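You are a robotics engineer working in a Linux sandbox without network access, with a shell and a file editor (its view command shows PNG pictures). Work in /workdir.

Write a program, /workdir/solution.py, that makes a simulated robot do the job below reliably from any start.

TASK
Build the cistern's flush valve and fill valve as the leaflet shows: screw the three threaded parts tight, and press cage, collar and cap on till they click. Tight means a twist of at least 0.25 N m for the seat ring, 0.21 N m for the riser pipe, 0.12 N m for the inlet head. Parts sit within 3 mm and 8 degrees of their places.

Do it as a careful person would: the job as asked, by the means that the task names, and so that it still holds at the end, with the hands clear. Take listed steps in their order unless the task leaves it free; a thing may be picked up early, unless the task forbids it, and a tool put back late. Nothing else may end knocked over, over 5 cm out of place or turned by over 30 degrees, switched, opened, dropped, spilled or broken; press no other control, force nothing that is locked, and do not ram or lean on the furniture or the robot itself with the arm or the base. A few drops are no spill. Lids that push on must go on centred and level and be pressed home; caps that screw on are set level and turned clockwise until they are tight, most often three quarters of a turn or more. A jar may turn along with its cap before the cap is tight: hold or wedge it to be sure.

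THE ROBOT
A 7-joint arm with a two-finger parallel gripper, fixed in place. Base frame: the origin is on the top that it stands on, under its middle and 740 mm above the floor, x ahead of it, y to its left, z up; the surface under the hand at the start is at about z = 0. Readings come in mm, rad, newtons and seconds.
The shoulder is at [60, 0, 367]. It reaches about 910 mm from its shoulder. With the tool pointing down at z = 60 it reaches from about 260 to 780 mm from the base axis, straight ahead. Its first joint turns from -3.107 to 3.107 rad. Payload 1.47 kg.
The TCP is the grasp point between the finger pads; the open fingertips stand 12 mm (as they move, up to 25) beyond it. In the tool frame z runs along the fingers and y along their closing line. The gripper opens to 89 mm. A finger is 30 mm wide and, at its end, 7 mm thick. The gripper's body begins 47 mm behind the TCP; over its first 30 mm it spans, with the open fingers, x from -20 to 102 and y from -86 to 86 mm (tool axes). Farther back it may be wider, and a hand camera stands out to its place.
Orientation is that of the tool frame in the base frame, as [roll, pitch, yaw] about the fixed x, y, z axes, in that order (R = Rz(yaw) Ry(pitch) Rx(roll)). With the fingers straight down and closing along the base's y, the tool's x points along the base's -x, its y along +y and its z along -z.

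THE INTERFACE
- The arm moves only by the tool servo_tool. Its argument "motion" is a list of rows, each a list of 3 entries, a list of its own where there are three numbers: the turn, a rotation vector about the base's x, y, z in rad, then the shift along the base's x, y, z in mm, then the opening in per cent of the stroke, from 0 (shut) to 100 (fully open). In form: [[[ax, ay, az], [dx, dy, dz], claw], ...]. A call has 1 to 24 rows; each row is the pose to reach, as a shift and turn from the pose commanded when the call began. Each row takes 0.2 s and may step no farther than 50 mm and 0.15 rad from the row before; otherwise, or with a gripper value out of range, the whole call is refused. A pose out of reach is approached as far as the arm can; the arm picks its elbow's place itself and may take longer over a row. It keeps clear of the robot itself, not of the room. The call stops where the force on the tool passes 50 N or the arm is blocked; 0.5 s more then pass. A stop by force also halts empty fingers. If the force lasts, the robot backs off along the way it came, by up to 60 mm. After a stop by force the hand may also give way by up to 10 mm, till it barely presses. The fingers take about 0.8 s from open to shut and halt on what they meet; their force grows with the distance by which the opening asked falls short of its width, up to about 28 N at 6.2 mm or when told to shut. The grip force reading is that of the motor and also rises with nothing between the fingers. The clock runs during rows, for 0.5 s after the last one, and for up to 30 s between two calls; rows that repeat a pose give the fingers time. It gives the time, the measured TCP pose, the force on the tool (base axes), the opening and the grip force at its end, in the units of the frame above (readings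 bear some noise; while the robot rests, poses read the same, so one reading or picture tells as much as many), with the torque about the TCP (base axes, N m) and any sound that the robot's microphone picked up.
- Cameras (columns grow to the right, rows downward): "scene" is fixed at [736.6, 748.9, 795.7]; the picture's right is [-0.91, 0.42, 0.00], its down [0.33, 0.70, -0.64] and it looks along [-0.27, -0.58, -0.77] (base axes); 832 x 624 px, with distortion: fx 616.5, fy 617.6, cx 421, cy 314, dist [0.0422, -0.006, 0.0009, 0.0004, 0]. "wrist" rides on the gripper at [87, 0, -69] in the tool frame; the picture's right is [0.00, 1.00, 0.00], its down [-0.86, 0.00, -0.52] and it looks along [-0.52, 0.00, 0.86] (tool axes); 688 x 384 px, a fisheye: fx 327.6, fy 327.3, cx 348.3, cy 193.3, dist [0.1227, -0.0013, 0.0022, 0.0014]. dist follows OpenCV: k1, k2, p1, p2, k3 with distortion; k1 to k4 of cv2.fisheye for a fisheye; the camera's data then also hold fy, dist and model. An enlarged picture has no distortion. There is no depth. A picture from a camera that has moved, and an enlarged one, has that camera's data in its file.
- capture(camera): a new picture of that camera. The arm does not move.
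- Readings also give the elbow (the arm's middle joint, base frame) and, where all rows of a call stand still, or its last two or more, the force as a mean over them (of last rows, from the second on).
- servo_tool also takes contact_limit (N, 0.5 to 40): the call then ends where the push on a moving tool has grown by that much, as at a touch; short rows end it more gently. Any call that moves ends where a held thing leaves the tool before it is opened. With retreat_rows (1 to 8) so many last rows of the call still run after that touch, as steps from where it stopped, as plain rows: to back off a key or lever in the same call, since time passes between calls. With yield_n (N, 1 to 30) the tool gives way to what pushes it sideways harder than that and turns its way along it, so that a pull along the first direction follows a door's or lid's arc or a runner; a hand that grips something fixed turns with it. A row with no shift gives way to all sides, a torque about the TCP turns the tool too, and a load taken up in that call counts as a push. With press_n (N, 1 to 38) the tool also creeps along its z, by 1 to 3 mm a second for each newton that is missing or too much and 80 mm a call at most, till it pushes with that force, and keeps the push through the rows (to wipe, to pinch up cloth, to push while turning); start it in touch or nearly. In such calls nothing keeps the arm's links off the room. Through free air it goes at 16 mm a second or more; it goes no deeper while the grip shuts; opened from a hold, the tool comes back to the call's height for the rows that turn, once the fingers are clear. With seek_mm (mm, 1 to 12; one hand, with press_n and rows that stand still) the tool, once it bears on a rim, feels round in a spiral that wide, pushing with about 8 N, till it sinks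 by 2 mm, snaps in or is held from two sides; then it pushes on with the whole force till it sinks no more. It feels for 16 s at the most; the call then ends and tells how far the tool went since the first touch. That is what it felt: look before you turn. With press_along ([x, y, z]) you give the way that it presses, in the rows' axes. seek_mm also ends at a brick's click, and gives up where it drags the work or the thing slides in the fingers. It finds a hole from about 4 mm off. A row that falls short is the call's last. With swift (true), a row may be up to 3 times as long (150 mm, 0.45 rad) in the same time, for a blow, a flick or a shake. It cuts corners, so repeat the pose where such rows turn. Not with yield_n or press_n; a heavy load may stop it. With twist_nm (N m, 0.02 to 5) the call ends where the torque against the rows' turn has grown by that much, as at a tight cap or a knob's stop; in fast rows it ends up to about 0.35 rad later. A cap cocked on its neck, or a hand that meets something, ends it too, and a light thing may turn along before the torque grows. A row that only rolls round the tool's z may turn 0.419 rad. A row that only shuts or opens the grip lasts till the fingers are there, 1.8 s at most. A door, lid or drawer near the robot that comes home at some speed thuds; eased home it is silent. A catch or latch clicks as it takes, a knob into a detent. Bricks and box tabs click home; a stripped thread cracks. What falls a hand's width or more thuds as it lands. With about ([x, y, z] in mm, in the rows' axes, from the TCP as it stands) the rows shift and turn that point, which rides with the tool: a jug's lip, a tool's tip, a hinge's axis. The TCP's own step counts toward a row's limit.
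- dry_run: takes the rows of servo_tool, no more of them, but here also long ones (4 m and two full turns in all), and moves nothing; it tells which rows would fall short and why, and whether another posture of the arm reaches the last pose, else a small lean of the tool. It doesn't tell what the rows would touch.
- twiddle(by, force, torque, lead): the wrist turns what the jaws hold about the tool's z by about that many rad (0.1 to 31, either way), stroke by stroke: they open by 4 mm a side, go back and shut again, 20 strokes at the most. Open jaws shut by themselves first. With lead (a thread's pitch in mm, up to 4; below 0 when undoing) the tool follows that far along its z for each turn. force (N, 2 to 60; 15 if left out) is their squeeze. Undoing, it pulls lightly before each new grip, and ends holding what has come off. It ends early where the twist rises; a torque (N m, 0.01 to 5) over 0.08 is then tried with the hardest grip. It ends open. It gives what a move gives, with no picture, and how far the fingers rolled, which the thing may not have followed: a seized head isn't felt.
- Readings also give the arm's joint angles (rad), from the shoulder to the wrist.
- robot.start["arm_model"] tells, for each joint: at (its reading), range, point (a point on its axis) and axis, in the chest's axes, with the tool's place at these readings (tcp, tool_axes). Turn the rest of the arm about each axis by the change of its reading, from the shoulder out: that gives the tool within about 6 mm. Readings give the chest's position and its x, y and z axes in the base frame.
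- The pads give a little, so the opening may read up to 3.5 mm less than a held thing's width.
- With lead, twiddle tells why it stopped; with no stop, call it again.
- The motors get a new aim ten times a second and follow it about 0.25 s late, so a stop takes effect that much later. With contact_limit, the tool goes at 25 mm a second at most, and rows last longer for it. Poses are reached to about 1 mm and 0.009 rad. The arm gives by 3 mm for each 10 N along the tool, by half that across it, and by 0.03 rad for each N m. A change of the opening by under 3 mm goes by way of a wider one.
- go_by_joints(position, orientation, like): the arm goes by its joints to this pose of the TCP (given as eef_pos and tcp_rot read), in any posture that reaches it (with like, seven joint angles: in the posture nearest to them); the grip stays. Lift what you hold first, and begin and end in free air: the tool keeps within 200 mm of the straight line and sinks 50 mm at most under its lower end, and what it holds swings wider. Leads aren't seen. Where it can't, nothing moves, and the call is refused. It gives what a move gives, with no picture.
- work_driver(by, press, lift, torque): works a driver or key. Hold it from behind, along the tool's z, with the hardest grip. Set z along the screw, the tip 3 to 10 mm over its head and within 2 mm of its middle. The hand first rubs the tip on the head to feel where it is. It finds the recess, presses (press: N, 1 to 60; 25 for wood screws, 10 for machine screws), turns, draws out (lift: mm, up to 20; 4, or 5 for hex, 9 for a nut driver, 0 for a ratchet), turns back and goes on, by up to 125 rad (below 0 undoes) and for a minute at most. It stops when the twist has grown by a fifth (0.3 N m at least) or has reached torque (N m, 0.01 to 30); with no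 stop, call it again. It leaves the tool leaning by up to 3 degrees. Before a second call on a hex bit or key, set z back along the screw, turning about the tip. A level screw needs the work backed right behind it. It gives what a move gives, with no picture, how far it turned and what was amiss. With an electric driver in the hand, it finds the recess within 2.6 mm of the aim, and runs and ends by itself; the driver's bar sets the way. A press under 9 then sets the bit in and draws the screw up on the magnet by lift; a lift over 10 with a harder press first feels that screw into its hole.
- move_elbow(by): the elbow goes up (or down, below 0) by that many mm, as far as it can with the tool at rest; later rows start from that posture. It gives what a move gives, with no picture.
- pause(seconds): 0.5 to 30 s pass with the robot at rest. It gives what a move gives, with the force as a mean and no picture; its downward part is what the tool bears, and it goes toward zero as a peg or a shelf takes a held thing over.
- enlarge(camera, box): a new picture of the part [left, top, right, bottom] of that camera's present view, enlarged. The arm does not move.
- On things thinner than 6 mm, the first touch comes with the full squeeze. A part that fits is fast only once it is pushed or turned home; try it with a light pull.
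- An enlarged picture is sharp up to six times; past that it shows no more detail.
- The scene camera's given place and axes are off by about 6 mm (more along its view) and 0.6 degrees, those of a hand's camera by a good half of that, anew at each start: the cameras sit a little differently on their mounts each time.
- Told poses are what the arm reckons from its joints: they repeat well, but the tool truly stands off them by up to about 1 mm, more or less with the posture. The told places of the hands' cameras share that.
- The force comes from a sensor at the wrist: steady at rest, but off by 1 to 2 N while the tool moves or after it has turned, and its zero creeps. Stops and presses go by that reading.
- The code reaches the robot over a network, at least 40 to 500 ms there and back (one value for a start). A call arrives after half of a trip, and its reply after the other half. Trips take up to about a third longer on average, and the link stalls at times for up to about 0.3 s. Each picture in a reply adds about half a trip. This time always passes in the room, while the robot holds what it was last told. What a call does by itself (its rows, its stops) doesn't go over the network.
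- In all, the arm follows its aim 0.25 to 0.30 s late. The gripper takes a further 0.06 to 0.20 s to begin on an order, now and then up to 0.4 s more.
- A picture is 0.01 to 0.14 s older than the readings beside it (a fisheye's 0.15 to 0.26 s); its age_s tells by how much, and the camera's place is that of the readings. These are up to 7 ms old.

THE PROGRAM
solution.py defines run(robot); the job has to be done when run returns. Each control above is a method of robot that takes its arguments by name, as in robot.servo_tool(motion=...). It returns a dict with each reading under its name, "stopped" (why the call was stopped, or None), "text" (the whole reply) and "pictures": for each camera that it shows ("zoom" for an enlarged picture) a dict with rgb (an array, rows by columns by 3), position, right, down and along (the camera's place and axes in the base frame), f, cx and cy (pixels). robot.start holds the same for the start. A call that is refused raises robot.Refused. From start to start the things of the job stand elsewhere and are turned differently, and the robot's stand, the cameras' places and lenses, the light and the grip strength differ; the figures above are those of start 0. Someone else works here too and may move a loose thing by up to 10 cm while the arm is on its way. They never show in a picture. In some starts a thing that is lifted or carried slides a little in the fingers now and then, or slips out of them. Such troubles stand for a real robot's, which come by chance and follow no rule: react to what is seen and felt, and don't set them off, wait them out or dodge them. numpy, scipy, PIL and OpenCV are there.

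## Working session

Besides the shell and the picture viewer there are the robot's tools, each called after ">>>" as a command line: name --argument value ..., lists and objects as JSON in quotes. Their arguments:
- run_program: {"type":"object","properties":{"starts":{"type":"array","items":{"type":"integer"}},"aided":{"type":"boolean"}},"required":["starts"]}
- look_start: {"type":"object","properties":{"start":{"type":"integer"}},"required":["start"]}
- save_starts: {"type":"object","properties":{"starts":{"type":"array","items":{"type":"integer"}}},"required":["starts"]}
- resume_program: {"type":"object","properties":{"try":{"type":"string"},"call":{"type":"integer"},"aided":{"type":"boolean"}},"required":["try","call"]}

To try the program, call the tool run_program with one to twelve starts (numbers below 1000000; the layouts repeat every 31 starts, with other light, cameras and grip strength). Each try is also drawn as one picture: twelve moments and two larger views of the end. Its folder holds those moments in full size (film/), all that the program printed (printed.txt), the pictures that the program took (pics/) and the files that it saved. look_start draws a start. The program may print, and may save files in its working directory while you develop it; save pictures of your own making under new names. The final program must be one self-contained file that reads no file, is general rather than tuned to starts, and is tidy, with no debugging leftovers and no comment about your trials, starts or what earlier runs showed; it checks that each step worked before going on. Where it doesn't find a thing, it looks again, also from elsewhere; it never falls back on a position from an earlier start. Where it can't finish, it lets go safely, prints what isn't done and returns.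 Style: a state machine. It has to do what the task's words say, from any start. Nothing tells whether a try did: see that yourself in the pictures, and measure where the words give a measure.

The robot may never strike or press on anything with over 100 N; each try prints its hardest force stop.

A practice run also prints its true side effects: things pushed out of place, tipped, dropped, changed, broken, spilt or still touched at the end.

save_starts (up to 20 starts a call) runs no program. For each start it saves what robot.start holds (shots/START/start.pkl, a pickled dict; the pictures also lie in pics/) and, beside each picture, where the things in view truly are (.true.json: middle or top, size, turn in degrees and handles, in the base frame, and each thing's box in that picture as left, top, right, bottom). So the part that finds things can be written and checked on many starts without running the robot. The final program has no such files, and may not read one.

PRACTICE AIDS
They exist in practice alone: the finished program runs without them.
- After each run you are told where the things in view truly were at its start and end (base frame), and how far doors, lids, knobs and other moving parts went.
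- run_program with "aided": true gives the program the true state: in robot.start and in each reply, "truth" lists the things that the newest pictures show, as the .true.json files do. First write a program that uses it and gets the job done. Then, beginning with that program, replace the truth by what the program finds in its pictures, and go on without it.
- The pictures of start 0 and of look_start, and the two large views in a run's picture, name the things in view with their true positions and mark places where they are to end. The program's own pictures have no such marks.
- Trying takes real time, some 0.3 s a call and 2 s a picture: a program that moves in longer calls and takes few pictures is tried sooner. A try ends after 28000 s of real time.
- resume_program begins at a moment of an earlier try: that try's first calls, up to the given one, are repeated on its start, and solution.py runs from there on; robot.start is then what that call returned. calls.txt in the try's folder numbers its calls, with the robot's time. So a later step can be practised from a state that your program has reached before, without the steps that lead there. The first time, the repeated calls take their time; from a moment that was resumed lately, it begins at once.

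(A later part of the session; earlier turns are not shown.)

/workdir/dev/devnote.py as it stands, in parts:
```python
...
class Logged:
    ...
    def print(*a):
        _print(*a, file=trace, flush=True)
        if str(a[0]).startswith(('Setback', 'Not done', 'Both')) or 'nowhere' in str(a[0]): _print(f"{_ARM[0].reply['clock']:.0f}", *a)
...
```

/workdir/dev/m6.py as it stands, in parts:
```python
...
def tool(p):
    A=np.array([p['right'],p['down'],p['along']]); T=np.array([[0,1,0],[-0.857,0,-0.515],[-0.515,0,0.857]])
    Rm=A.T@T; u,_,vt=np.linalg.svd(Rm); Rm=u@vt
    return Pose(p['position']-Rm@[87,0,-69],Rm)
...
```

```bash
cd /workdir; cat src/30_arm.py src/70_bench.py
```

```text
# ---------------------------------------------------------------------------------------- moving

SHOULDER = np.array([60.0, 0.0, 367.0])
EASY_REACH = 638.0
FULL_REACH = 647.0
STROKE = 88.8
PALM_DEPTH = 47.0
HAND_CAMERA = np.array([87.0, 0.0, -69.0])


class Setback(Exception):
    """An action did not work out; the job goes on after a fresh look."""


@dataclass(eq=False)
class Pose:
    position: np.ndarray
    rotation: np.ndarray

    def shifted(self, shift):
        return Pose(self.position + shift, self.rotation)

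    def turned(self, rotation, pivot):
        return Pose(pivot + rotation @ (self.position - pivot), rotation @ self.rotation)

    def towards(self, other, share):
        return Pose(self.position + share * (other.position - self.position),
                    turn(share * self.turn_to(other)) @ self.rotation)

    def turn_to(self, other):
        return Rotation.from_matrix(other.rotation @ self.rotation.T).as_rotvec()

    def to_world(self, thing):
        return thing.moved(self.position, self.rotation)

    def to_tool(self, thing):
        return thing.moved(-self.position @ self.rotation, self.rotation.T)

    @cached_property
    def wrist(self):
        """About where the forearm ends."""
        along = self.rotation[:, 2]
        above = self.position - 247 * along
        return above + 76 * unit(np.cross(np.cross(UP, above - SHOULDER), along))

    @property
    def stretch(self):
        return float(np.linalg.norm(self.wrist - SHOULDER))

    def within(self, reach):
        return level_distance(self.wrist, SHOULDER) > 120 and self.stretch < reach

    def polar(self):
        """Distance and bearing from the shoulder, height, roll from that bearing, and two leans."""
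        swing = Rotation.from_matrix(turn_between(-UP, self.rotation[:, 2]))
        azimuth = bearing(self.position - SHOULDER)
        roll = wrap(bearing(swing.inv().apply(self.rotation[:, 0])) - azimuth)
        leans = (turn(-azimuth * UP) @ swing.as_rotvec())[:2]
        return np.array([level_distance(self.position, SHOULDER), azimuth, self.position[2], roll, *leans])

    @staticmethod
    def from_polar(values):
        distance, azimuth, z, roll, *leans = values
        return Pose(at_height(SHOULDER + distance * heading(azimuth), z),
                    turn(azimuth * UP) @ turn([*leans, 0.0]) @ facing(roll))


def facing(yaw, pitch=0.0):
    """Fingers down with the camera on the side of yaw, then pitched about their closing line."""
    return np.column_stack([heading(yaw), heading(yaw - np.pi / 2), -UP]) @ turn([0.0, pitch, 0.0])


def tip_depth(width):
    """How far the fingertips stand beyond the TCP; they swing on links 55 mm long."""
    return np.sqrt(55.0 ** 2 - (width / 2 - 9.0) ** 2) - 30.0


def straight(start, goal, step=40.0, turn_step=0.13):
    count = max(np.linalg.norm(goal.position - start.position) / step,
                np.linalg.norm(start.turn_to(goal)) / turn_step)
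    return [start.towards(goal, share) for share in np.linspace(0, 1, int(count) + 2)[1:]]


class Arm:
    """Moves the tool, and keeps track of the commanded pose, from which all rows are counted."""

    def __init__(self, robot):
        self.robot, self.reply = robot, robot.start
        self.aim, self.aim_readings = self.pose, 1
        self.claw = min(100.0, 100 * self.opening / STROKE)
        self.held = self.lost = None
        self.held_width = 0.0
        self.heard = Counter()
        self.at_rest = True

    @property
    def pose(self):
        return Pose(np.array(self.reply["eef_pos"], float),
                    Rotation.from_euler("xyz", self.reply["tcp_rot"]).as_matrix())

    @property
    def opening(self):
        return float(self.reply["opening"])

    @property
    def held_foot(self):
        return self.pose.to_world(self.held).foot

    @property
    def roll(self):
        return self.aim.polar()[3]

    @property
    def forearm_twist(self):
        return abs(self.reply["joint angles"][4])

    @property
    def twisted(self):
        """Whether the wrist has flipped, or the shoulder has; the latter can wait till the hand is empty."""
        shoulder_twist = abs(self.reply["joint angles"][0] - self.aim.polar()[1])
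        return self.forearm_twist > 1.9 or shoulder_twist > 1.9 and not self.held

    @property
    def twist(self):
        """The torque against a clockwise turn."""
        return self.reply["wrist_torque"][2]

    def ask(self, control, **arguments):
        """Calls the robot, and counts the parts that are heard to snap home or to pop off again."""
        reply = getattr(self.robot, control)(**arguments)
        self.heard.update({sound: str(reply.get("heard")).count(sound) for sound in ("snap", "pop")})
        return reply

    def act(self, control, **arguments):
        """Calls a control that gives readings; returns why it ended early, or an empty text."""
        self.reply = self.ask(control, **arguments)
        self.at_rest = control == "pause"
        return self.reply["stopped"] or ("the arm fell short" if "out of reach" in self.reply["text"] else "")

    def rest(self):
        if not self.at_rest:
            self.act("pause", seconds=0.5)
            self.check_hold()

    def check_hold(self):
        left = "left the tool" in str(self.reply["stopped"])
        if self.held and left:
            self.act("pause", seconds=1.0)
        if self.held and self.opening < max(self.held_width - 20, 4):
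            self.lost, self.held = self.pose.to_world(self.held), None
            raise Setback(f"the {self.lost.shape.name} slipped out of the fingers")

    def forget_aim(self):
        self.aim, self.aim_readings = self.pose, 0

    def rows(self, poses):
        return [[self.aim.turn_to(p).tolist(), (p.position - self.aim.position).tolist(), self.claw] for p in poses]

    def can_reach(self, poses):
        some = poses[::-(len(poses) // 24 + 1)][::-1]
        return "fall short" not in self.ask("dry_run", motion=self.rows(some))["text"]

    def follow(self, poses, **options):
        """Runs through the poses; returns why it stopped early, or an empty text."""
        for first in range(0, len(poses), 24):
            batch = poses[first:first + 24]
            stopped = self.act("servo_tool", motion=self.rows(batch), **options)
            self.update_aim([self.aim] + batch, stopped)
            self.check_hold()
            if stopped:
                return stopped
        return ""

    def update_aim(self, path, stopped):
        now = self.pose
        if "on the row's line" in stopped:
            line = path[:1] + [pose for a, b in zip(path, path[1:]) for pose in straight(a, b, 0.25)]
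            self.aim = min(line, key=lambda pose: np.linalg.norm(pose.position - now.position))
        elif stopped or np.linalg.norm(now.position - path[-1].position) > 16:
            self.forget_aim()
        elif np.linalg.norm(self.reply["ft_force"]) < 1.5 and np.linalg.norm(now.position - path[0].position) > 8:
            self.aim_readings += 1
            self.aim = path[-1].towards(now, 1 / min(self.aim_readings, 6))
        else:
            self.aim = path[-1]

    def glide(self, poses):
        stopped = self.follow(poses)
        if stopped:
            raise Setback(f"a free move ended early ({stopped})")

    def move(self, goal, step=30.0):
        self.glide(straight(self.aim, goal, step))

    def rise(self, by, step=20.0):
        self.move(self.aim.shifted(by * UP), step)

    def feel(self, legs, limit):
        """Moves along legs (goal, length of a row) till something is touched; tells whether it was."""
        poses = [self.aim]
        for goal, step in legs:
            poses += straight(poses[-1], goal, step)
        return bool(self.follow(poses[1:], contact_limit=limit))

    def spin(self, angle, step, sink=0.0, **options):
        """Rolls clockwise round the tool's axis; tells whether the twist ended it."""
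        goal = self.aim.shifted(-sink * UP)
        poses = [Pose(self.aim.towards(goal, share).position, self.aim.rotation @ turn(share * angle * UP))
                 for share in np.linspace(0, 1, int(abs(angle) / step) + 2)[1:]]
        return "torque" in self.follow(poses, **options)

    def set_claw(self, width):
        """Sets the opening that the fingers take during the next move."""
        self.held = None
        self.claw = float(np.clip(100 * width / STROKE, 0, 100))

    def open_to(self, width):
        self.set_claw(width)
        self.follow([self.aim])

    def raise_elbow(self):
        self.act("move_elbow", by=200)
        self.forget_aim()
        self.check_hold()

    def straighten(self):
        """Changes to the posture in which the whole arm stands in one upright plane."""
        _, azimuth, _, roll, *_ = self.aim.polar().tolist()
        self.act("go_by_joints", position=self.aim.position.tolist(), like=[azimuth, -0.3, 0, 2.3, 0, 1.2, -roll],
                 orientation=Rotation.from_matrix(self.aim.rotation).as_euler("xyz").tolist())
        self.forget_aim()
        self.check_hold()

    def fingers(self):
        pose, half = self.pose, self.opening / 2
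        return [Block(pose.position + pose.rotation @ [0, side * (half + y), tip_depth(self.opening) - z],
                      pose.rotation, size)
                for side in (-1, 1) for y, z, size in ((3.5, 25, (16, 4.2, 26)), (10, 45, (16, 9, 34)))]


# ---------------------------------------------------------------------------------------- what is where

MEDDLING = 100.0
ANY_TALL_PART = Block(np.array([0.0, 0.0, 75.0]), np.eye(3), (1200, 1200, 75))


class Bench:
    """Remembers the places of the things, and takes the hand safely among them."""

    def __init__(self, arm):
        self.arm = arm
        self.loose, self.mounted, self.last_seen = {}, {}, {}
        self.base = self.table = self.wall = None
        self.leaflet, self.peg_block = [], []

    @property
    def missing(self):
        held = self.arm.held and self.arm.held.shape
        return [s for s in PARTS if s not in self.loose and s not in self.mounted and s is not held]

    @property
    def stubs(self):
        return [self.mounted[shape] for shape in STUB_OFFSETS]

    def valve(self, stub):
        """The stub and the parts on it."""
        return [t for s, t in self.mounted.items() if s is stub or s in STEP_OF and STEP_OF[s].stub is stub]

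    def top_of(self, stub):
        return max(thing.highest for thing in self.valve(stub))

    def obstacles(self, but=()):
        known = [*self.loose.values(), *self.mounted.values(), *ROBOT_BODY, *self.leaflet, *self.peg_block,
                 self.base, self.wall]
        return [obstacle for obstacle in known if obstacle and obstacle not in but]

    def home_of(self, step):
        return Thing.standing(step.part, self.mounted[step.stub].middle, step.rest)

    def to_come(self, before=None):
        """The parts that are yet to be mounted, before a given one or at all, as they will then sit."""
        return [self.home_of(STEP_OF[s]) for s in PARTS[:before and PARTS.index(before)] if s not in self.mounted]

    def is_awkward(self, thing):
        """Whether a part is in the way of the work, or cannot be taken from above when its turn has come."""
        if thing.shape is not RISER and thing.highest > TALL and any(
                level_distance(thing.middle, stub.middle) < ELBOW_ROOM for stub in self.stubs):
            return True
        gone = [self.loose.get(shape) for shape in PARTS[:PARTS.index(thing.shape) + 1]]
        return not is_handy(thing, self.obstacles(gone) + self.to_come(thing.shape))

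    def zones(self):
        """The room that loose things would take up if someone had moved them."""
        zones = [Block(at_height(t.middle, t.highest / 2), np.eye(3), (MEDDLING + 30, MEDDLING + 30, t.highest / 2))
                 for t in self.loose.values()]
        return zones + [ANY_TALL_PART] * any(shape.height > TALL for shape in self.missing)

    def place_base(self, stubs):
        """The base is fixed in the middle of the table, which stands against a wall."""
        self.mounted.update({stub.shape: stub for stub in stubs})
        along = unit(at_height(stubs[1].middle - stubs[0].middle, 0))
        middle = at_height(stubs[0].middle - STUB_OFFSETS[OUTLET] * along, FLOOR_Z / 2)
        axes = turn(bearing(along) * UP)
        self.base = Block(middle, axes, (115, 53, FLOOR_Z / 2))
        self.table = Block(middle + 35 * axes[:, 1], axes, (700, 425, 500))
        self.wall = Block(middle + 955 * axes[:, 1], axes, (1500, 500, 1500))

    def floors_near(self, thing):
        """The heights of the surfaces on which a part near this place may rest."""
        if thing.shape is RISER and thing.lean < UPRIGHT:
            return [PEG_BLOCK_Z, 0.0]
        blocks = [block.highest for block in (self.base, *self.peg_block[:1]) if block.distance(thing.middle) < 45]
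        valves = [self.top_of(stub.shape) for stub in self.stubs if level_distance(stub.middle, thing.middle) < 25]
        return [0.0] + blocks + valves

    def free_spots(self):
        """Places in easy reach, well away from the valves and from the table's edges."""
        return np.array([spot for spot in at_height(SHOULDER, 0) + level_grid(620, 20)
                         if 280 < level_distance(spot, SHOULDER) < 620 and self.table.distance(spot) < -140
                         and min(level_distance(spot, stub.middle) for stub in self.stubs) > ELBOW_ROOM + 15])

    def route_to(self, goal):
        arm = self.arm
        width = max(arm.opening, arm.claw * STROKE / 100)
        return route(arm.aim, goal, width, self.obstacles(), self.zones(), arm.held)

    def travel(self, goal):
        """Goes to a pose; first mends the arm's posture where it has become twisted."""
        arm = self.arm
        if arm.forearm_twist > 0.6 and not arm.twisted:
            arm.raise_elbow()
        way = self.route_to(goal)
        if arm.twisted or len(way) > 5 and not arm.can_reach(way):
            distance, azimuth, z, roll, *_ = arm.aim.polar()
            note("straighten", arm.reply["joint angles"], arm.aim.polar(), goal.polar())
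            arm.follow(self.route_to(Pose.from_polar([np.clip(distance, 300, 520), azimuth, max(z, 390), roll, 0, 0])))
            if arm.aim.position[2] > 330:
                arm.straighten()
            way = self.route_to(goal)
        arm.glide(way)

    def outlook(self, point, height, rolls=ROLLS, aside=0.0):
        """A free pose, at this height or over it, with the point under the hand or so far from the camera's side."""
        azimuth, obstacles = bearing(point - SHOULDER), self.obstacles()
        screens = [o for o in obstacles if 10 < o.distance(point) < 200 and o.highest > point[2] + 20]
        poses, costs = [], []
        for lift, roll in product((0, 60, 120), rolls):
            wish = at_height(point + aside * heading(azimuth + roll), height + lift)
            values = Pose(wish, facing(azimuth + roll)).polar()
            values[0], values[3] = np.clip(values[0], 220, 610), np.clip(values[3], ROLLS[0], ROLLS[-1])
            poses.append(Pose.from_polar(values))
            off = np.abs((poses[-1].position - wish) @ poses[-1].rotation)
            eye = poses[-1].position + poses[-1].rotation @ HAND_CAMERA
            hidden = any(screen.hides(point + level_grid(8, 8), eye).any() for screen in screens)
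            costs.append(2 * off[0] + 0.7 * off[1] + lift + 15 * abs(values[3] - self.arm.roll) + 200 * hidden)
        return poses[np.argmin(costs - 20 * np.minimum(hand_clearances(poses, STROKE, obstacles), 30))]
```

```bash
cd /workdir; grep -n -E "=====|grip|Setback" runs/036_start162/trace.txt | awk -F: '{print}' | sed -n '/ 4[89][0-9]\.[0-9] /,$p' | head -30 | cut -c1-200
```

```text
272: 485.9 grip ([552.68 0.71 26.49 0 0 0], 0.00, 0.00, False, 29.42, 56, -19.20) 
280: 489.2 grip ([552.5 0.71 26.49 0 0 0], 0.00, 0.00, False, 29.26, 56, -19.20) 
281: 495.3 gripped 40.00 40 21.80 (0.10, -0.30, -0.10) [0.217 -0.213 0.011] 
282: 496.8 ===== DECIDE flush seal flush seal call 362 real 667 cpu 44
283: 496.8 ===== MOUNT flush seal flush seal call 362 real 667 cpu 44
287: 508.7 ===== CHECK flush seal flush seal call 372 real 681 cpu 44
290: 509.8 ===== DECIDE fill float flush seal call 374 real 683 cpu 44
291: 509.8 ===== PICK fill float fill float call 374 real 683 cpu 45
292: 509.8 grip ([214.06 0.9 40.47 -0.79 0 0], 0.00, 0.00, False, 19.08, 67, -9.63) 
296: 514.9 grip ([214.7 0.9 40.47 -0.79 0 0], 0.00, 0.00, False, 19.06, 67, -17.63) 
301: 518.4 grip ([213.89 0.9 40.47 -0.79 0 0], 0.00, 0.00, False, 19.03, 67, -17.63) 
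302:Setback: a free move ended early (stopped in row 2: the arm was blocked (arm near the robot's body); the commanded pose is now the measured one).
303: 520.6 ===== RECOVER fill float fill float call 386 real 694 cpu 46
304: 524.5 ===== DECIDE fill float fill float call 388 real 697 cpu 46
305: 524.5 ===== PICK fill float fill float call 388 real 697 cpu 46
306: 524.5 grip ([213.89 0.9 40.47 -1.05 0 0], 0.00, 0.00, False, 19.06, 67, -9.11) 
310: 528.1 grip ([213.87 0.9 40.47 -1.05 0 0], 0.00, 0.00, False, 19.06, 67, -17.11) 
315: 532.1 grip ([213.98 0.9 40.47 -1.05 0 0], 0.00, 0.00, False, 19.05, 67, -17.11) 
316: 538.6 gripped 51.90 51 21.60 (-0.30, -0.40, 0.20) [0.411 0.196 0.333] 
317: 541.1 ===== DECIDE fill float fill float call 403 real 714 cpu 47
318: 541.1 ===== MOUNT fill float fill float call 403 real 714 cpu 47
320:Setback: a free move ended early (the arm fell short).
321: 545.0 ===== RECOVER fill float fill float call 406 real 718 cpu 47
322: 548.1 ===== DECIDE fill float fill float call 408 real 721 cpu 47
323: 548.1 ===== MOUNT fill float fill float call 408 real 721 cpu 47
325:Setback: a free move ended early (the arm fell short).
326: 550.1 ===== RECOVER fill float fill float call 410 real 723 cpu 47
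327: 553.1 ===== DECIDE fill float fill float call 412 real 726 cpu 47
328: 553.1 ===== MOUNT fill float fill float call 412 real 726 cpu 47
330:Setback: a free move ended early (the arm fell short).
```

```bash
cd /workdir; sed -n 318,345p runs/036_start162/trace.txt | grep straighten | cut -c1-220; python3 - <<'E'
import re
for l in open('/workdir/runs/036_start162/log.txt'):
    n=int(l.split()[0])
    if 374<=n<=412 and l.split()[1] not in('capture','enlarge','pause'):
        l=re.sub(r'\| (ft_force|wrist_torque|grasp_force|tcp_rot|opening): [^|]*','',l)
        print(l.strip()[:520])
E
```

```text
 542.3 straighten (1.74, 0.43, -1.11, 2.79, -1.96, -0.41, 2.79) [214.22 0.9 75.2 -1.04 0 0] [318.94 0.41 232.8 -1.1 -0 -0] 
 548.1 straighten (2.42, 0.87, -2.00, 2.64, -2.28, -1.15, 3.06) [221.85 0.9 231.1 -1.04 0 0] [318.94 0.41 232.8 -1.1 -0 -0] 
 553.1 straighten (2.42, 0.87, -2.00, 2.64, -2.28, -1.15, 3.06) [221.85 0.9 231.1 -1.04 0 0] [318.94 0.3 232.8 1.1 0 -0] 
 557.9 straighten (2.42, 0.87, -2.00, 2.64, -2.28, -1.15, 3.06) [221.85 0.9 231.1 -1.04 0 0] [318.94 0.41 232.8 -1.1 -0 -0] 
 563.0 straighten (2.42, 0.87, -2.00, 2.64, -2.28, -1.15, 3.06) [221.91 0.9 231.1 -1.04 0 0] [318.94 0.41 232.8 -1.1 -0 -0] 
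 568.0 straighten (2.42, 0.87, -2.00, 2.64, -2.28, -1.15, 3.06) [221.85 0.9 231.1 -1.04 0 0] [318.94 0.3 232.8 1.1 0 -0] 
375 dry_run {'rows': 17, 'last': '([0.001 -0.010 -0.349], [-257.28 -27.24 -76.19], 58.56)'} -> every row is in reach
376 dry_run {'rows': 12, 'last': '([0.001 -0.010 -0.349], [-257.28 -27.24 64.59], 75.45)'} -> every row is in reach
377 servo_tool {'rows': 12, 'last': '([0.001 -0.010 -0.349], [-257.28 -27.24 64.59], 75.45)'} -> clock: 513.8 | eef_pos: [192.4, 167.7, 181.7] | joint angles: [0.581, -0.775, 0.452, 3.087, 0.429, 0.824, 0.497] | elbow: [-96.1, -75.0, 609.8] | joints allow a turn about the tool's z of: [0.873, -4.712]
380 dry_run {'rows': 6, 'last': '([0.000 0.000 0.003], [-0.04 0.92 -140.85], 75.45)'} -> every row is in reach
381 servo_tool {'rows': 5, 'last': '([0.000 0.000 0.003], [-0.04 0.92 -93.08], 75.45)'} -> clock: 517.3 | eef_pos: [192.1, 169.1, 88.7] | joint angles: [0.515, -0.131, 0.565, 3.114, 0.469, 0.159, 0.494] | elbow: [51.1, 27.0, 663.1] | joints allow a turn about the tool's z of: [0.0, -4.712]
385 dry_run {'rows': 3, 'last': '([0.000 -0.000 -0.001], [-0.1 -0.93 -47.85], 75.45)'} -> every row is in reach
386 servo_tool {'rows': 2, 'last': '([0.000 -0.000 -0.001], [-0.1 -0.93 -16.08], 75.45)'} -> clock: 520.6 | eef_pos: [192.3, 168.6, 86.7] | joint angles: [0.506, -0.117, 0.571, 3.114, 0.466, 0.141, 0.496] | elbow: [54.9, 30.1, 663.2] | joints allow a turn about the tool's z of: [0.0, -4.189] | stops so far: 1 | stopped in row 2: the arm was blocked (arm near the robot's body); the commanded pose is now the measured one
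388 servo_tool {'contact_limit': 10, 'rows': 5, 'last': '([0.000 0.000 0.000], [0 0 20], 75.45)'} -> clock: 524.5 | eef_pos: [192.4, 168.6, 107.0] | joint angles: [0.559, -0.284, 0.543, 3.122, 0.511, 0.302, 0.475] | elbow: [12.1, 1.9, 661.0] | joints allow a turn about the tool's z of: [0.0, -4.538] | stops so far: 1
389 dry_run {'rows': 11, 'last': '([0.001 -0.000 -0.261], [0.06 -0.67 -66.53], 75.45)'} -> every row is in reach
390 dry_run {'rows': 6, 'last': '([0.001 -0.000 -0.261], [0.06 -0.67 74.24], 75.45)'} -> every row is in reach
391 servo_tool {'rows': 6, 'last': '([0.001 -0.000 -0.261], [0.06 -0.67 74.24], 75.45)'} -> clock: 526.9 | eef_pos: [192.6, 168.2, 181.0] | joint angles: [0.538, -0.787, 0.515, 3.084, 0.49, 0.834, 0.717] | elbow: [-104.0, -67.9, 606.0] | joints allow a turn about the tool's z of: [0.524, -4.887] | stops so far: 1
394 dry_run {'rows': 6, 'last': '([-0.001 0.001 -0.001], [-0.08 -0.15 -140.65], 75.45)'} -> every row is in reach
395 servo_tool {'rows': 5, 'last': '([-0.001 0.001 -0.001], [-0.08 -0.15 -92.88], 75.45)'} -> clock: 530.9 | eef_pos: [191.7, 167.2, 87.6] | joint angles: [0.545, -0.127, 0.529, 3.121, 0.456, 0.148, 0.768] | elbow: [53.2, 26.8, 663.2] | joints allow a turn about the tool's z of: [0.0, -4.363] | stops so far: 1
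399 dry_run {'rows': 3, 'last': '([0.000 -0.001 0.003], [0.19 0.43 -47.56], 75.45)'} -> every row is in reach
400 servo_tool {'rows': 2, 'last': '([0.000 -0.001 0.003], [0.19 0.43 -15.79], 75.45)'} -> clock: 534.3 | eef_pos: [192.0, 168.4, 73.4] | joint angles: [0.391, -0.005, 0.565, 3.119, 0.145, 0.028, 0.953] | elbow: [88.8, 41.9, 659.9] | joints allow a turn about the tool's z of: [0.873, -1.047] | stops so far: 1
401 servo_tool {'contact_limit': 4, 'rows': 9, 'last': '([-0.000 0.000 -0.000], [0.1 -0.07 -32.06], 75.45)'} -> clock: 536.8 | eef_pos: [192.9, 168.4, 40.6] | joint angles: [1.197, 0.3, -0.517, 3.014, -0.82, -0.199, 1.651] | elbow: [132.1, 112.0, 632.9] | joints allow a turn about the tool's z of: [0.349, -0.873] | stops so far: 1
402 servo_tool {'rows': 1, 'last': '([0.000 0.000 0.000], [0.000 0.000 0.000], 0.00)'} -> clock: 538.6 | eef_pos: [192.8, 168.3, 40.8] | mean force: [-0.15, -0.1, 0.38] | joint angles: [1.199, 0.3, -0.518, 3.016, -0.819, -0.199, 1.651] | elbow: [131.0, 112.1, 634.0] | joints allow a turn about the tool's z of: [0.524, -0.873] | stops so far: 1
403 servo_tool {'rows': 4, 'last': '([-0.000 0.000 -0.000], [-0.1 -0.06 34.97], 0.00)'} -> clock: 541.1 | eef_pos: [192.6, 167.2, 75.3] | joint angles: [1.915, 0.595, -1.285, 2.834, -1.747, -0.576, 2.609] | elbow: [48.1, 183.0, 601.1] | joints allow a turn about the tool's z of: [0.349, -6.283] | stops so far: 1
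404 move_elbow {'by': 200} -> clock: 542.3 | eef_pos: [192.4, 168.4, 75.2] | joint angles: [1.737, 0.426, -1.114, 2.786, -1.958, -0.414, 2.787] | elbow: [83.0, 148.2, 624.1] | out of reach, approached as far as the arm can: row 1 | stops so far: 1
405 servo_tool {'rows': 12, 'last': '([0.001 -0.003 -0.000], [53.02 67.44 314.8], 0.00)'} -> clock: 544.0 | eef_pos: [197.2, 174.4, 231.2] | joint angles: [2.417, 0.873, -2.005, 2.641, -2.278, -1.15, 3.06] | elbow: [-66.1, 175.1, 572.0] | out of reach, approached as far as the arm can: row 5 (row 5: the arm would meet the robot's body; short by 21.0 mm and 0.0 rad) | joints allow a turn about the tool's z of: [0.0, -6.283] | stops so far: 1
406 servo_tool {'rows': 7, 'last': '([-0.000 -0.004 -0.551], [155.5 -47.7 1.6], 0.00)'} -> clock: 545.0 | eef_pos: [197.6, 174.1, 231.1] | joint angles: [2.416, 0.871, -2.005, 2.641, -2.278, -1.15, 3.056] | elbow: [-64.9, 175.0, 572.8] | out of reach, approached as far as the arm can: row 2 (row 2: the arm would meet the robot's body; short by 15.0 mm and 0.052 rad) | joints allow a turn about the tool's z of: [0.0, -6.283] | stops so far: 1
408 servo_tool {'contact_limit': 10, 'rows': 5, 'last': '([0.000 0.000 0.000], [0 0 20], 0.00)'} -> clock: 548.1 | eef_pos: [197.5, 174.1, 231.1] | joint angles: [2.416, 0.871, -2.005, 2.641, -2.278, -1.15, 3.056] | elbow: [-64.9, 175.0, 572.8] | out of reach, approached as far as the arm can: row 1 (row 1: the arm would meet the robot's body; short by 4.0 mm and 0.0 rad) | joints allow a turn about the tool's z of: [0.0, -6.283] | stops so far: 1
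409 servo_tool {'rows': 8, 'last': '([0.001 -0.002 0.000], [48.44 61.33 158.9], 0.00)'} -> clock: 549.0 | eef_pos: [197.5, 174.1, 231.1] | joint angles: [2.416, 0.871, -2.005, 2.641, -2.278, -1.15, 3.056] | elbow: [-64.9, 175.0, 572.8] | out of reach, approached as far as the arm can: row 1 (row 1: the arm would meet the robot's body; short by 20.0 mm and 0.0 rad) | joints allow a turn about the tool's z of: [0.0, -6.283] | stops so far: 1
410 servo_tool {'rows': 7, 'last': '([-0.000 -0.004 -0.551], [155.2 -47.4 1.7], 0.00)'} -> clock: 550.1 | eef_pos: [197.5, 174.1, 231.1] | joint angles: [2.416, 0.871, -2.005, 2.641, -2.278, -1.15, 3.056] | elbow: [-64.9, 175.0, 572.8] | out of reach, approached as far as the arm can: row 2 (row 2: the arm would meet the robot's body; short by 15.0 mm and 0.052 rad) | joints allow a turn about the tool's z of: [0.0, -6.283] | stops so far: 1
412 servo_tool {'contact_limit': 10, 'rows': 5, 'last': '([0.000 0.000 0.000], [0 0 20], 0.00)'} -> clock: 553.1 | eef_pos: [197.5, 174.1, 231.1] | joint angles: [2.416, 0.871, -2.005, 2.641, -2.278, -1.15, 3.056] | elbow: [-64.9, 175.0, 572.8] | out of reach, approached as far as the arm can: row 1 (row 1: the arm would meet the robot's body; short by 4.0 mm and 0.0 rad) | joints allow a turn about the tool's z of: [0.0, -6.283] | stops so far: 1
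```

```bash
cd /workdir; cat src/40_room.py
```

```text
# ---------------------------------------------------------------------------------------- keeping clear

ROBOT_BODY = [Block(np.array([1.0, 42.0, 85.0]), np.eye(3), (138, 174, 17)),
              Block(np.array([60.0, 0.0, 220.0]), np.eye(3), (55, 55, 220)),
              Block(np.array([-103.0, 168.0, 500.0]), np.eye(3), (30, 30, 500))]
ROLLS = np.radians(np.arange(-135, 136, 15))


def roll_cost(roll):
    """Wide rolls bring the last joint near its end, and tempt the wrist to flip."""
    return 2 * np.abs(roll) + 20 * np.maximum(np.abs(roll) - 1.6, 0)


@cache
def hand_balls(width):
    """Balls (x, y, z, radius) that cover the hand, in the tool's axes."""
    half, tip = width / 2, tip_depth(width)
    balls = [(0, 0, -68, 21), (0, 0, -180, 46), (0, 0, -240, 50), (0, 0, -290, 50), (-47, 0, -102, 22),
             (-47, 0, -127, 22), (93, 0, -79, 24), (70, 0, -96, 13), (50, 0, -110, 13)]
    for side in (-1, 1):
        balls += [(x, side * (half + y), tip - 0.5, 0.5) for x in (-14.6, 14.6) for y in (0.5, 6.5)]
        balls += [(x, side * (half + 3.5), tip - z, 3.5) for x in (-11.5, -6, 0, 6, 11.5) for z in (3.5, 10)]
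        balls += [(x, side * (half + 7), tip - z, 7) for x in (-9, 0, 9) for z in (18, 28, 40)]
        balls += [(0, side * (half + y), tip - z, 13) for y, z in ((13, 44), (24, 60), (35, 76))]
        balls += [(0, side * 32, -68, 21), (0, side * 24, -95, 31), (0, side * 15, -130, 40)]
    return np.array(balls, float)


def hand_clearances(poses, width, obstacles, held=None):
    """For each pose, the least gap from hand, forearm and held part to the obstacles."""
    balls = hand_balls(width)
    if held:
        heights = np.linspace(3, held.shape.height - 3, int(held.shape.height / 15) + 2)[:, None]
        skin = held.revolve(held.shape.radius - 3, heights, np.arange(10) * np.pi / 5)
        balls = np.vstack([balls, np.column_stack([skin, np.full(len(skin), 4.0)])])
    centres = np.zeros((len(poses), len(balls) + 7, 3))
    for row, pose in zip(centres, poses):
        bend = np.sqrt(max(325 ** 2 - np.sum((pose.wrist - SHOULDER) ** 2) / 4, 0.0))
        row[:-7] = balls[:, :3] @ pose.rotation.T + pose.position
        row[-7:] = np.linspace(pose.wrist, (pose.wrist + SHOULDER) / 2 + 0.5 * bend * UP, 7)
    gaps = np.full(len(poses), 60.0)
    for obstacle in obstacles:
        radii = np.append(balls[:, 3], np.full(7, -np.inf if obstacle in ROBOT_BODY else 52.0))
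        extent = obstacle.shape.size / 2 if isinstance(obstacle, Thing) else np.linalg.norm(obstacle.half)
        which, ball = np.nonzero(np.linalg.norm(centres - obstacle.middle, axis=2) - radii - extent < gaps[:, None])
        np.minimum.at(gaps, which, obstacle.distance(centres[which, ball]) - radii[ball])
    return gaps


def lowest_of_hand(pose, width):
    balls = hand_balls(width)
    return float((balls[:, :3] @ pose.rotation[2] - balls[:, 3]).min() + pose.position[2])


def sweep(start, goal):
    """Poses from one set of polar values to another, slow at both ends and never beyond reach."""
    change = goal - start
    length = np.linalg.norm([change[0], change[1] * max(start[0], goal[0]), change[2]])
    angle = abs(change[1] + change[3]) + np.hypot(*change[4:]) + abs(change[1]) * np.abs([start[4:], goal[4:]]).max()
    count = max(length / 44, angle / 0.14)
    steps = np.array([0.5, *np.ones(int(count)), 0.5] if count > 0.5 else [1.0])
    poses = []
    for share in np.cumsum(steps) / steps.sum():
        values = start + share * change
        while Pose.from_polar(values).stretch > EASY_REACH + 2 and values[0] > 300:
            values[0] -= 2
        poses.append(Pose.from_polar(values))
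    return poses


def route(start, goal, width, obstacles, zones, held):
    """Up, across and down again, at the least height that clears the obstacles well and passes over the zones."""
    tight = min(10.0, hand_clearances([start, goal], width, obstacles, held).min() - 2)
    first, last = start.polar(), goal.polar()
    best = (-np.inf, None)
    for farthest, height in product((np.inf, 480), np.arange(max(first[2], last[2]), max(first[2], last[2], 440) + 1, 20)):
        corners = [first, first.copy(), last.copy(), last]
        for corner in corners[1:3]:
            corner[0] = min(corner[0] + np.clip(230 - corner[0], 0, 0.4 * (height - corner[2])), farthest)
            corner[2] = height
        up, across, down = (sweep(a, b) if np.abs(a - b).max() > 1e-6 else [] for a, b in zip(corners, corners[1:]))
        poses = up + across + down or [goal]
        gaps = hand_clearances(poses, width, obstacles, held)
        spare = min(gaps.min() - tight, gaps[len(up) + 1:len(up) + len(across) - 2].min(initial=99) - 28,
                    hand_clearances(across[1:-1], width, zones, held).min(initial=99) - 6)
        if spare > best[0] + 1 or spare >= 0:
            best = spare, poses
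        if spare >= 0:
            break
    return [pose for a, b in zip([start] + best[1], best[1]) for pose in straight(a, b, 47, 0.144)]
```

```bash
cd /workdir; cat > dev/lg.py <<'E'
import re,sys,glob
d=glob.glob('/workdir/runs/'+sys.argv[1]+'*')[0]
for l in open(d+'/log.txt'):
    n=int(l.split()[0])
    if int(sys.argv[2])<=n<=int(sys.argv[3]) and l.split()[1] not in('capture','enlarge','pause'):
        l=re.sub(r'\| (ft_force|wrist_torque|grasp_force|tcp_rot|opening|mean force|stops so far|joints allow a turn about the tool.s z of): [^|]*','',l)
        print(l.strip().replace('; the commanded pose is now the measured one','')[:int(sys.argv[4]) if len(sys.argv)>4 else 420])
E
grep -n -E "=====|grip|Setback|straighten" runs/036_start179/trace.txt | grep -B14 -A3 -m1 "found no way" | cut -c1-200; grep -n -m1 REFUSED runs/036_start179/log.txt | cut -c1-50
```

```text
354: 682.1 ===== PICK inlet filter inlet filter call 443 real 1044 cpu 106
355: 682.1 grip ([327.06 -1.73 30.5 -1.04 0.43 0.25], -0.50, -2.63, True, 60.00, 33.00, 54.20) 
359: 693.5 grip ([328.06 -1.72 30.78 -1.04 0.43 0.25], -0.50, -2.62, True, 60.00, 33.00, 46.17) 
360: 700.3 gripped 16.80 17.00 26.10 (-0.10, 0.00, 0.00) [-0.273 0.358 0.020] 
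361: 701.8 ===== DECIDE inlet filter inlet filter call 454 real 1059 cpu 106
362: 701.8 ===== SET_DOWN inlet filter inlet filter call 454 real 1059 cpu 106
366: 723.1 ===== DECIDE inlet filter inlet filter call 466 real 1079 cpu 107
367: 723.1 ===== PICK inlet filter inlet filter call 466 real 1079 cpu 107
368: 723.1 grip ([405.95 -1.42 44.5 0 0 0], 0.00, 0.00, False, 60.00, 33, -11.20) 
373: 728.1 grip ([405.49 -1.42 44.5 0 0 0], 0.00, 0.00, False, 60.00, 33, -19.20) 
374: 734.0 gripped 16.80 17 25.50 (0.10, 0.00, 0.10) [0.021 -0.281 0.402] 
375: 735.5 ===== DECIDE inlet filter inlet filter call 477 real 1091 cpu 108
376: 735.5 ===== MOUNT inlet filter inlet filter call 477 real 1091 cpu 108
377: 737.3 straighten (-1.81, 0.73, 0.56, 1.91, 2.53, -0.67, -2.58) [405.99 -1.42 79.7 -0 -0 -0] [290.35 0.14 236.9 0 -0 0] 
378:Setback: it found no way there; nothing moved.
379: 740.1 ===== RECOVER inlet filter inlet filter call 480 real 1097 cpu 108
380: 744.3 ===== DECIDE inlet filter inlet filter call 482 real 1100 cpu 108
381: 744.3 ===== MOUNT inlet filter inlet filter call 482 real 1100 cpu 108
480:480 go_by_joints {'position': [119.6, -401.2, 
```

```bash
cd /workdir; python3 dev/lg.py 036_start179 440 484; grep -m1 REFUSED runs/036_start179/log.txt; grep -h go_by_joints runs/0[23]*/log.txt | grep -v REFUSED | wc -l;  grep -l REFUSED runs/0[23]*/log.txt
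```

```text
440 servo_tool {'rows': 8, 'last': '([0.000 0.001 0.001], [4.09 -79.93 141.39], 100.00)'} -> clock: 680.8 | eef_pos: [79.1, -379.0, 240.1] | joint angles: [-0.534, -0.305, -0.972, 2.487, -0.328, 0.86, 0.255] | elbow: [-14.0, -6.9, 655.0]
444 dry_run {'rows': 21, 'last': '([0.45 -0.29 -1.22], [-69.79 55.31 -209.51], 100.00)'} -> every row is in reach
445 dry_run {'rows': 20, 'last': '([0.45 -0.29 -1.22], [-93.21 46.11 -163.47], 37.16)'} -> every row is in reach
446 servo_tool {'rows': 20, 'last': '([0.45 -0.29 -1.22], [-93.21 46.11 -163.47], 37.16)'} -> clock: 692.2 | eef_pos: [-13.5, -331.5, 76.4] | joint angles: [-1.059, 0.625, -0.902, 2.335, 0.977, 1.101, 0.037] | elbow: [120.9, -193.1, 586.1]
450 dry_run {'rows': 3, 'last': '([0.001 0.000 0.006], [23.87 7.96 -45.74], 37.16)'} -> every row is in reach
451 servo_tool {'rows': 3, 'last': '([0.001 0.000 0.006], [11.17 2.87 -20.7], 37.16)'} -> clock: 696.5 | eef_pos: [-2.4, -329.1, 55.7] | joint angles: [-1.072, 0.667, -0.845, 2.342, 1.038, 1.068, 0.005] | elbow: [125.9, -202.0, 575.9]
452 servo_tool {'contact_limit': 4, 'rows': 8, 'last': '([0.001 0.000 -0.000], [12.68 5.05 -25.03], 37.16)'} -> clock: 698.9 | eef_pos: [10.0, -324.3, 30.6] | joint angles: [-1.086, 0.721, -0.777, 2.344, 1.119, 1.031, -0.033] | elbow: [130.9, -212.9, 563.1]
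453 servo_tool {'rows': 1, 'last': '([0.000 0.000 0.000], [0.000 0.000 0.000], 0.00)'} -> clock: 700.3 | eef_pos: [9.9, -323.9, 30.8] | joint angles: [-1.086, 0.719, -0.778, 2.346, 1.119, 1.03, -0.033] | elbow: [130.9, -212.9, 563.1]
454 servo_tool {'rows': 4, 'last': '([0.000 -0.000 -0.001], [-17.72 -7.1 35.03], 0.00)'} -> clock: 701.8 | eef_pos: [-7.3, -331.7, 66.3] | joint angles: [-1.066, 0.646, -0.867, 2.332, 0.997, 1.086, 0.033] | elbow: [122.9, -198.0, 581.0]
457 move_elbow {'by': 200} -> clock: 705.6 | eef_pos: [-7.5, -331.5, 66.0] | joint angles: [-1.915, 0.414, -0.028, 2.388, 0.532, 0.775, 0.351] | elbow: [2.9, -155.9, 613.8] | out of reach, approached as far as the arm can: row 1
458 dry_run {'rows': 13, 'last': '([-1.32 0.75 1.09], [124.29 -48.2 2.07], 0.00)'} -> every row is in reach
459 servo_tool {'rows': 24, 'last': '([-1.32 0.75 1.09], [124.29 -48.2 22.07], 0.00)'} -> clock: 712.0 | eef_pos: [116.4, -379.3, 87.8] | joint angles: [-2.173, 1.133, 0.616, 2.808, 0.007, -1.515, -0.702] | elbow: [-76.0, -250.9, 451.8]
460 servo_tool {'rows': 1, 'last': '([0.003 0.004 -0.002], [0.39 -0.4 -19.73], 0.00)'} -> clock: 713.0 | eef_pos: [117.0, -379.1, 67.7] | joint angles: [-2.14, 1.196, 0.572, 2.756, -0.016, -1.529, -0.705] | elbow: [-70.9, -259.1, 433.0]
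463 servo_tool {'rows': 2, 'last': '([-0.000 -0.003 -0.001], [-0.12 -0.35 -14.92], 0.00)'} -> clock: 716.5 | eef_pos: [117.0, -380.1, 53.4] | joint angles: [-2.501, 1.532, 0.773, 2.723, -0.075, -1.515, -1.194] | elbow: [-154.0, -204.8, 339.9]
464 servo_tool {'contact_limit': 3, 'rows': 11, 'last': '([0.000 0.000 -0.000], [-0.07 0.12 -20.94], 0.00)'} -> clock: 720.0 | eef_pos: [116.9, -380.6, 33.6] | joint angles: [-2.676, 1.752, 0.801, 2.681, -0.136, -1.475, -1.463] | elbow: [-174.8, -159.8, 277.9] | stopped in row 11: the force on the tool changed by as much as was asked; the commanded pose now lies on the row's line, as far along as the tool got
465 servo_tool {'rows': 1, 'last': '([0.000 0.000 0.000], [0.000 0.000 0.000], 36.94)'} -> clock: 721.3 | eef_pos: [116.9, -380.6, 33.5] | joint angles: [-2.676, 1.752, 0.801, 2.681, -0.136, -1.475, -1.463] | elbow: [-174.8, -159.8, 277.9]
466 servo_tool {'rows': 5, 'last': '([0.000 0.000 0.000], [0 0 47.69], 36.94)'} -> clock: 723.1 | eef_pos: [117.5, -379.7, 80.9] | joint angles: [-2.635, 1.611, 0.915, 2.787, 0.01, -1.522, -1.386] | elbow: [-175.0, -178.0, 323.0]
467 dry_run {'rows': 12, 'last': '([0.914 0.138 -0.001], [2.83 -21.79 -36.7], 36.94)'} -> every row is in reach
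468 dry_run {'rows': 11, 'last': '([0.914 0.138 -0.001], [2.83 -21.79 -2.71], 37.16)'} -> every row is in reach
469 servo_tool {'rows': 11, 'last': '([0.914 0.138 -0.001], [2.83 -21.79 -2.71], 37.16)'} -> clock: 726.9 | eef_pos: [120.5, -401.4, 78.6] | joint angles: [-2.293, 1.304, 1.311, 2.021, 1.712, -1.225, -2.051] | elbow: [-91.0, -248.0, 431.1]
473 dry_run {'rows': 3, 'last': '([-0.001 0.000 0.001], [0.15 0.48 -34.01], 37.16)'} -> every row is in reach
474 servo_tool {'rows': 2, 'last': '([-0.001 0.000 0.001], [0.15 0.48 -16.02], 37.16)'} -> clock: 730.8 | eef_pos: [120.6, -401.0, 62.1] | joint angles: [-2.285, 1.333, 1.285, 2.018, 1.674, -1.213, -2.037] | elbow: [-90.8, -250.9, 421.9]
475 servo_tool {'contact_limit': 4, 'rows': 5, 'last': '([-0.000 0.000 0.000], [-0.09 -0 -17.92], 37.16)'} -> clock: 732.6 | eef_pos: [120.2, -401.2, 44.7] | joint angles: [-2.269, 1.351, 1.246, 2.007, 1.646, -1.187, -2.03] | elbow: [-87.8, -253.9, 415.0]
476 servo_tool {'rows': 1, 'last': '([0.000 0.000 0.000], [0.000 0.000 0.000], 0.00)'} -> clock: 734.0 | eef_pos: [120.1, -401.3, 44.9] | joint angles: [-2.269, 1.351, 1.246, 2.007, 1.646, -1.187, -2.03] | elbow: [-87.8, -253.9, 415.0]
477 servo_tool {'rows': 4, 'last': '([-0.000 0.000 0.000], [-0.02 0.03 34.97], 0.00)'} -> clock: 735.5 | eef_pos: [120.0, -401.4, 80.4] | joint angles: [-2.299, 1.311, 1.319, 2.023, 1.709, -1.236, -2.049] | elbow: [-92.0, -248.2, 430.1]
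478 move_elbow {'by': 200} -> clock: 737.3 | eef_pos: [120.2, -401.5, 79.7] | joint angles: [-1.806, 0.735, 0.562, 1.911, 2.527, -0.672, -2.581] | elbow: [34.0, -228.9, 554.8] | out of reach, approached as far as the arm can: row 1
479 servo_tool {'rows': 10, 'last': '([0.002 -0.001 0.000], [-0 0 310.3], 0.00)'} -> clock: 740.1 | eef_pos: [119.6, -401.2, 390.1] | joint angles: [-2.25, 0.508, 1.236, 1.541, 2.658, -1.436, -2.704] | elbow: [0.2, -154.2, 614.9]
480 go_by_joints {'position': [119.6, -401.2, 390.1], 'like': [-1.4233205295081377, -0.3, 0, 2.3, 0, 1.2, 0.000679470491862233], 'orientation': [3.14, 0.0, -1.424]} REFUSED it found no way there; nothing moved
482 servo_tool {'contact_limit': 10, 'rows': 5, 'last': '([0.000 0.000 0.000], [0 0 20], 0.00)'} -> clock: 744.3 | eef_pos: [120.7, -401.5, 410.3] | joint angles: [-2.229, 0.51, 1.243, 1.478, 2.658, -1.494, -2.709] | elbow: [2.9, -155.1, 614.9]
483 servo_tool {'rows': 1, 'last': '([0.000 -0.002 -0.000], [0.000 0.000 0.000], 0.00)'} -> clock: 745.3 | eef_pos: [120.4, -401.4, 410.0] | joint angles: [-2.231, 0.51, 1.241, 1.478, 2.658, -1.494, -2.709] | elbow: [2.9, -155.1, 614.9]
484 go_by_joints {'position': [120.15, -401.35, 410.20000000000005], 'like': [-1.422034311733788, -0.3, 0, 2.3, 0, 1.2, 0.00196568826621224], 'orientation': [-3.1415926535897927, 0.0, -1.424]} REFUSED it found no way there; nothing moved
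480 go_by_joints {'position': [119.6, -401.2, 390.1], 'like': [-1.4233205295081377, -0.3, 0, 2.3, 0, 1.2, 0.000679470491862233], 'orientation': [3.14, 0.0, -1.424]} REFUSED it found no way there; nothing moved
31
runs/036_start179/log.txt
```

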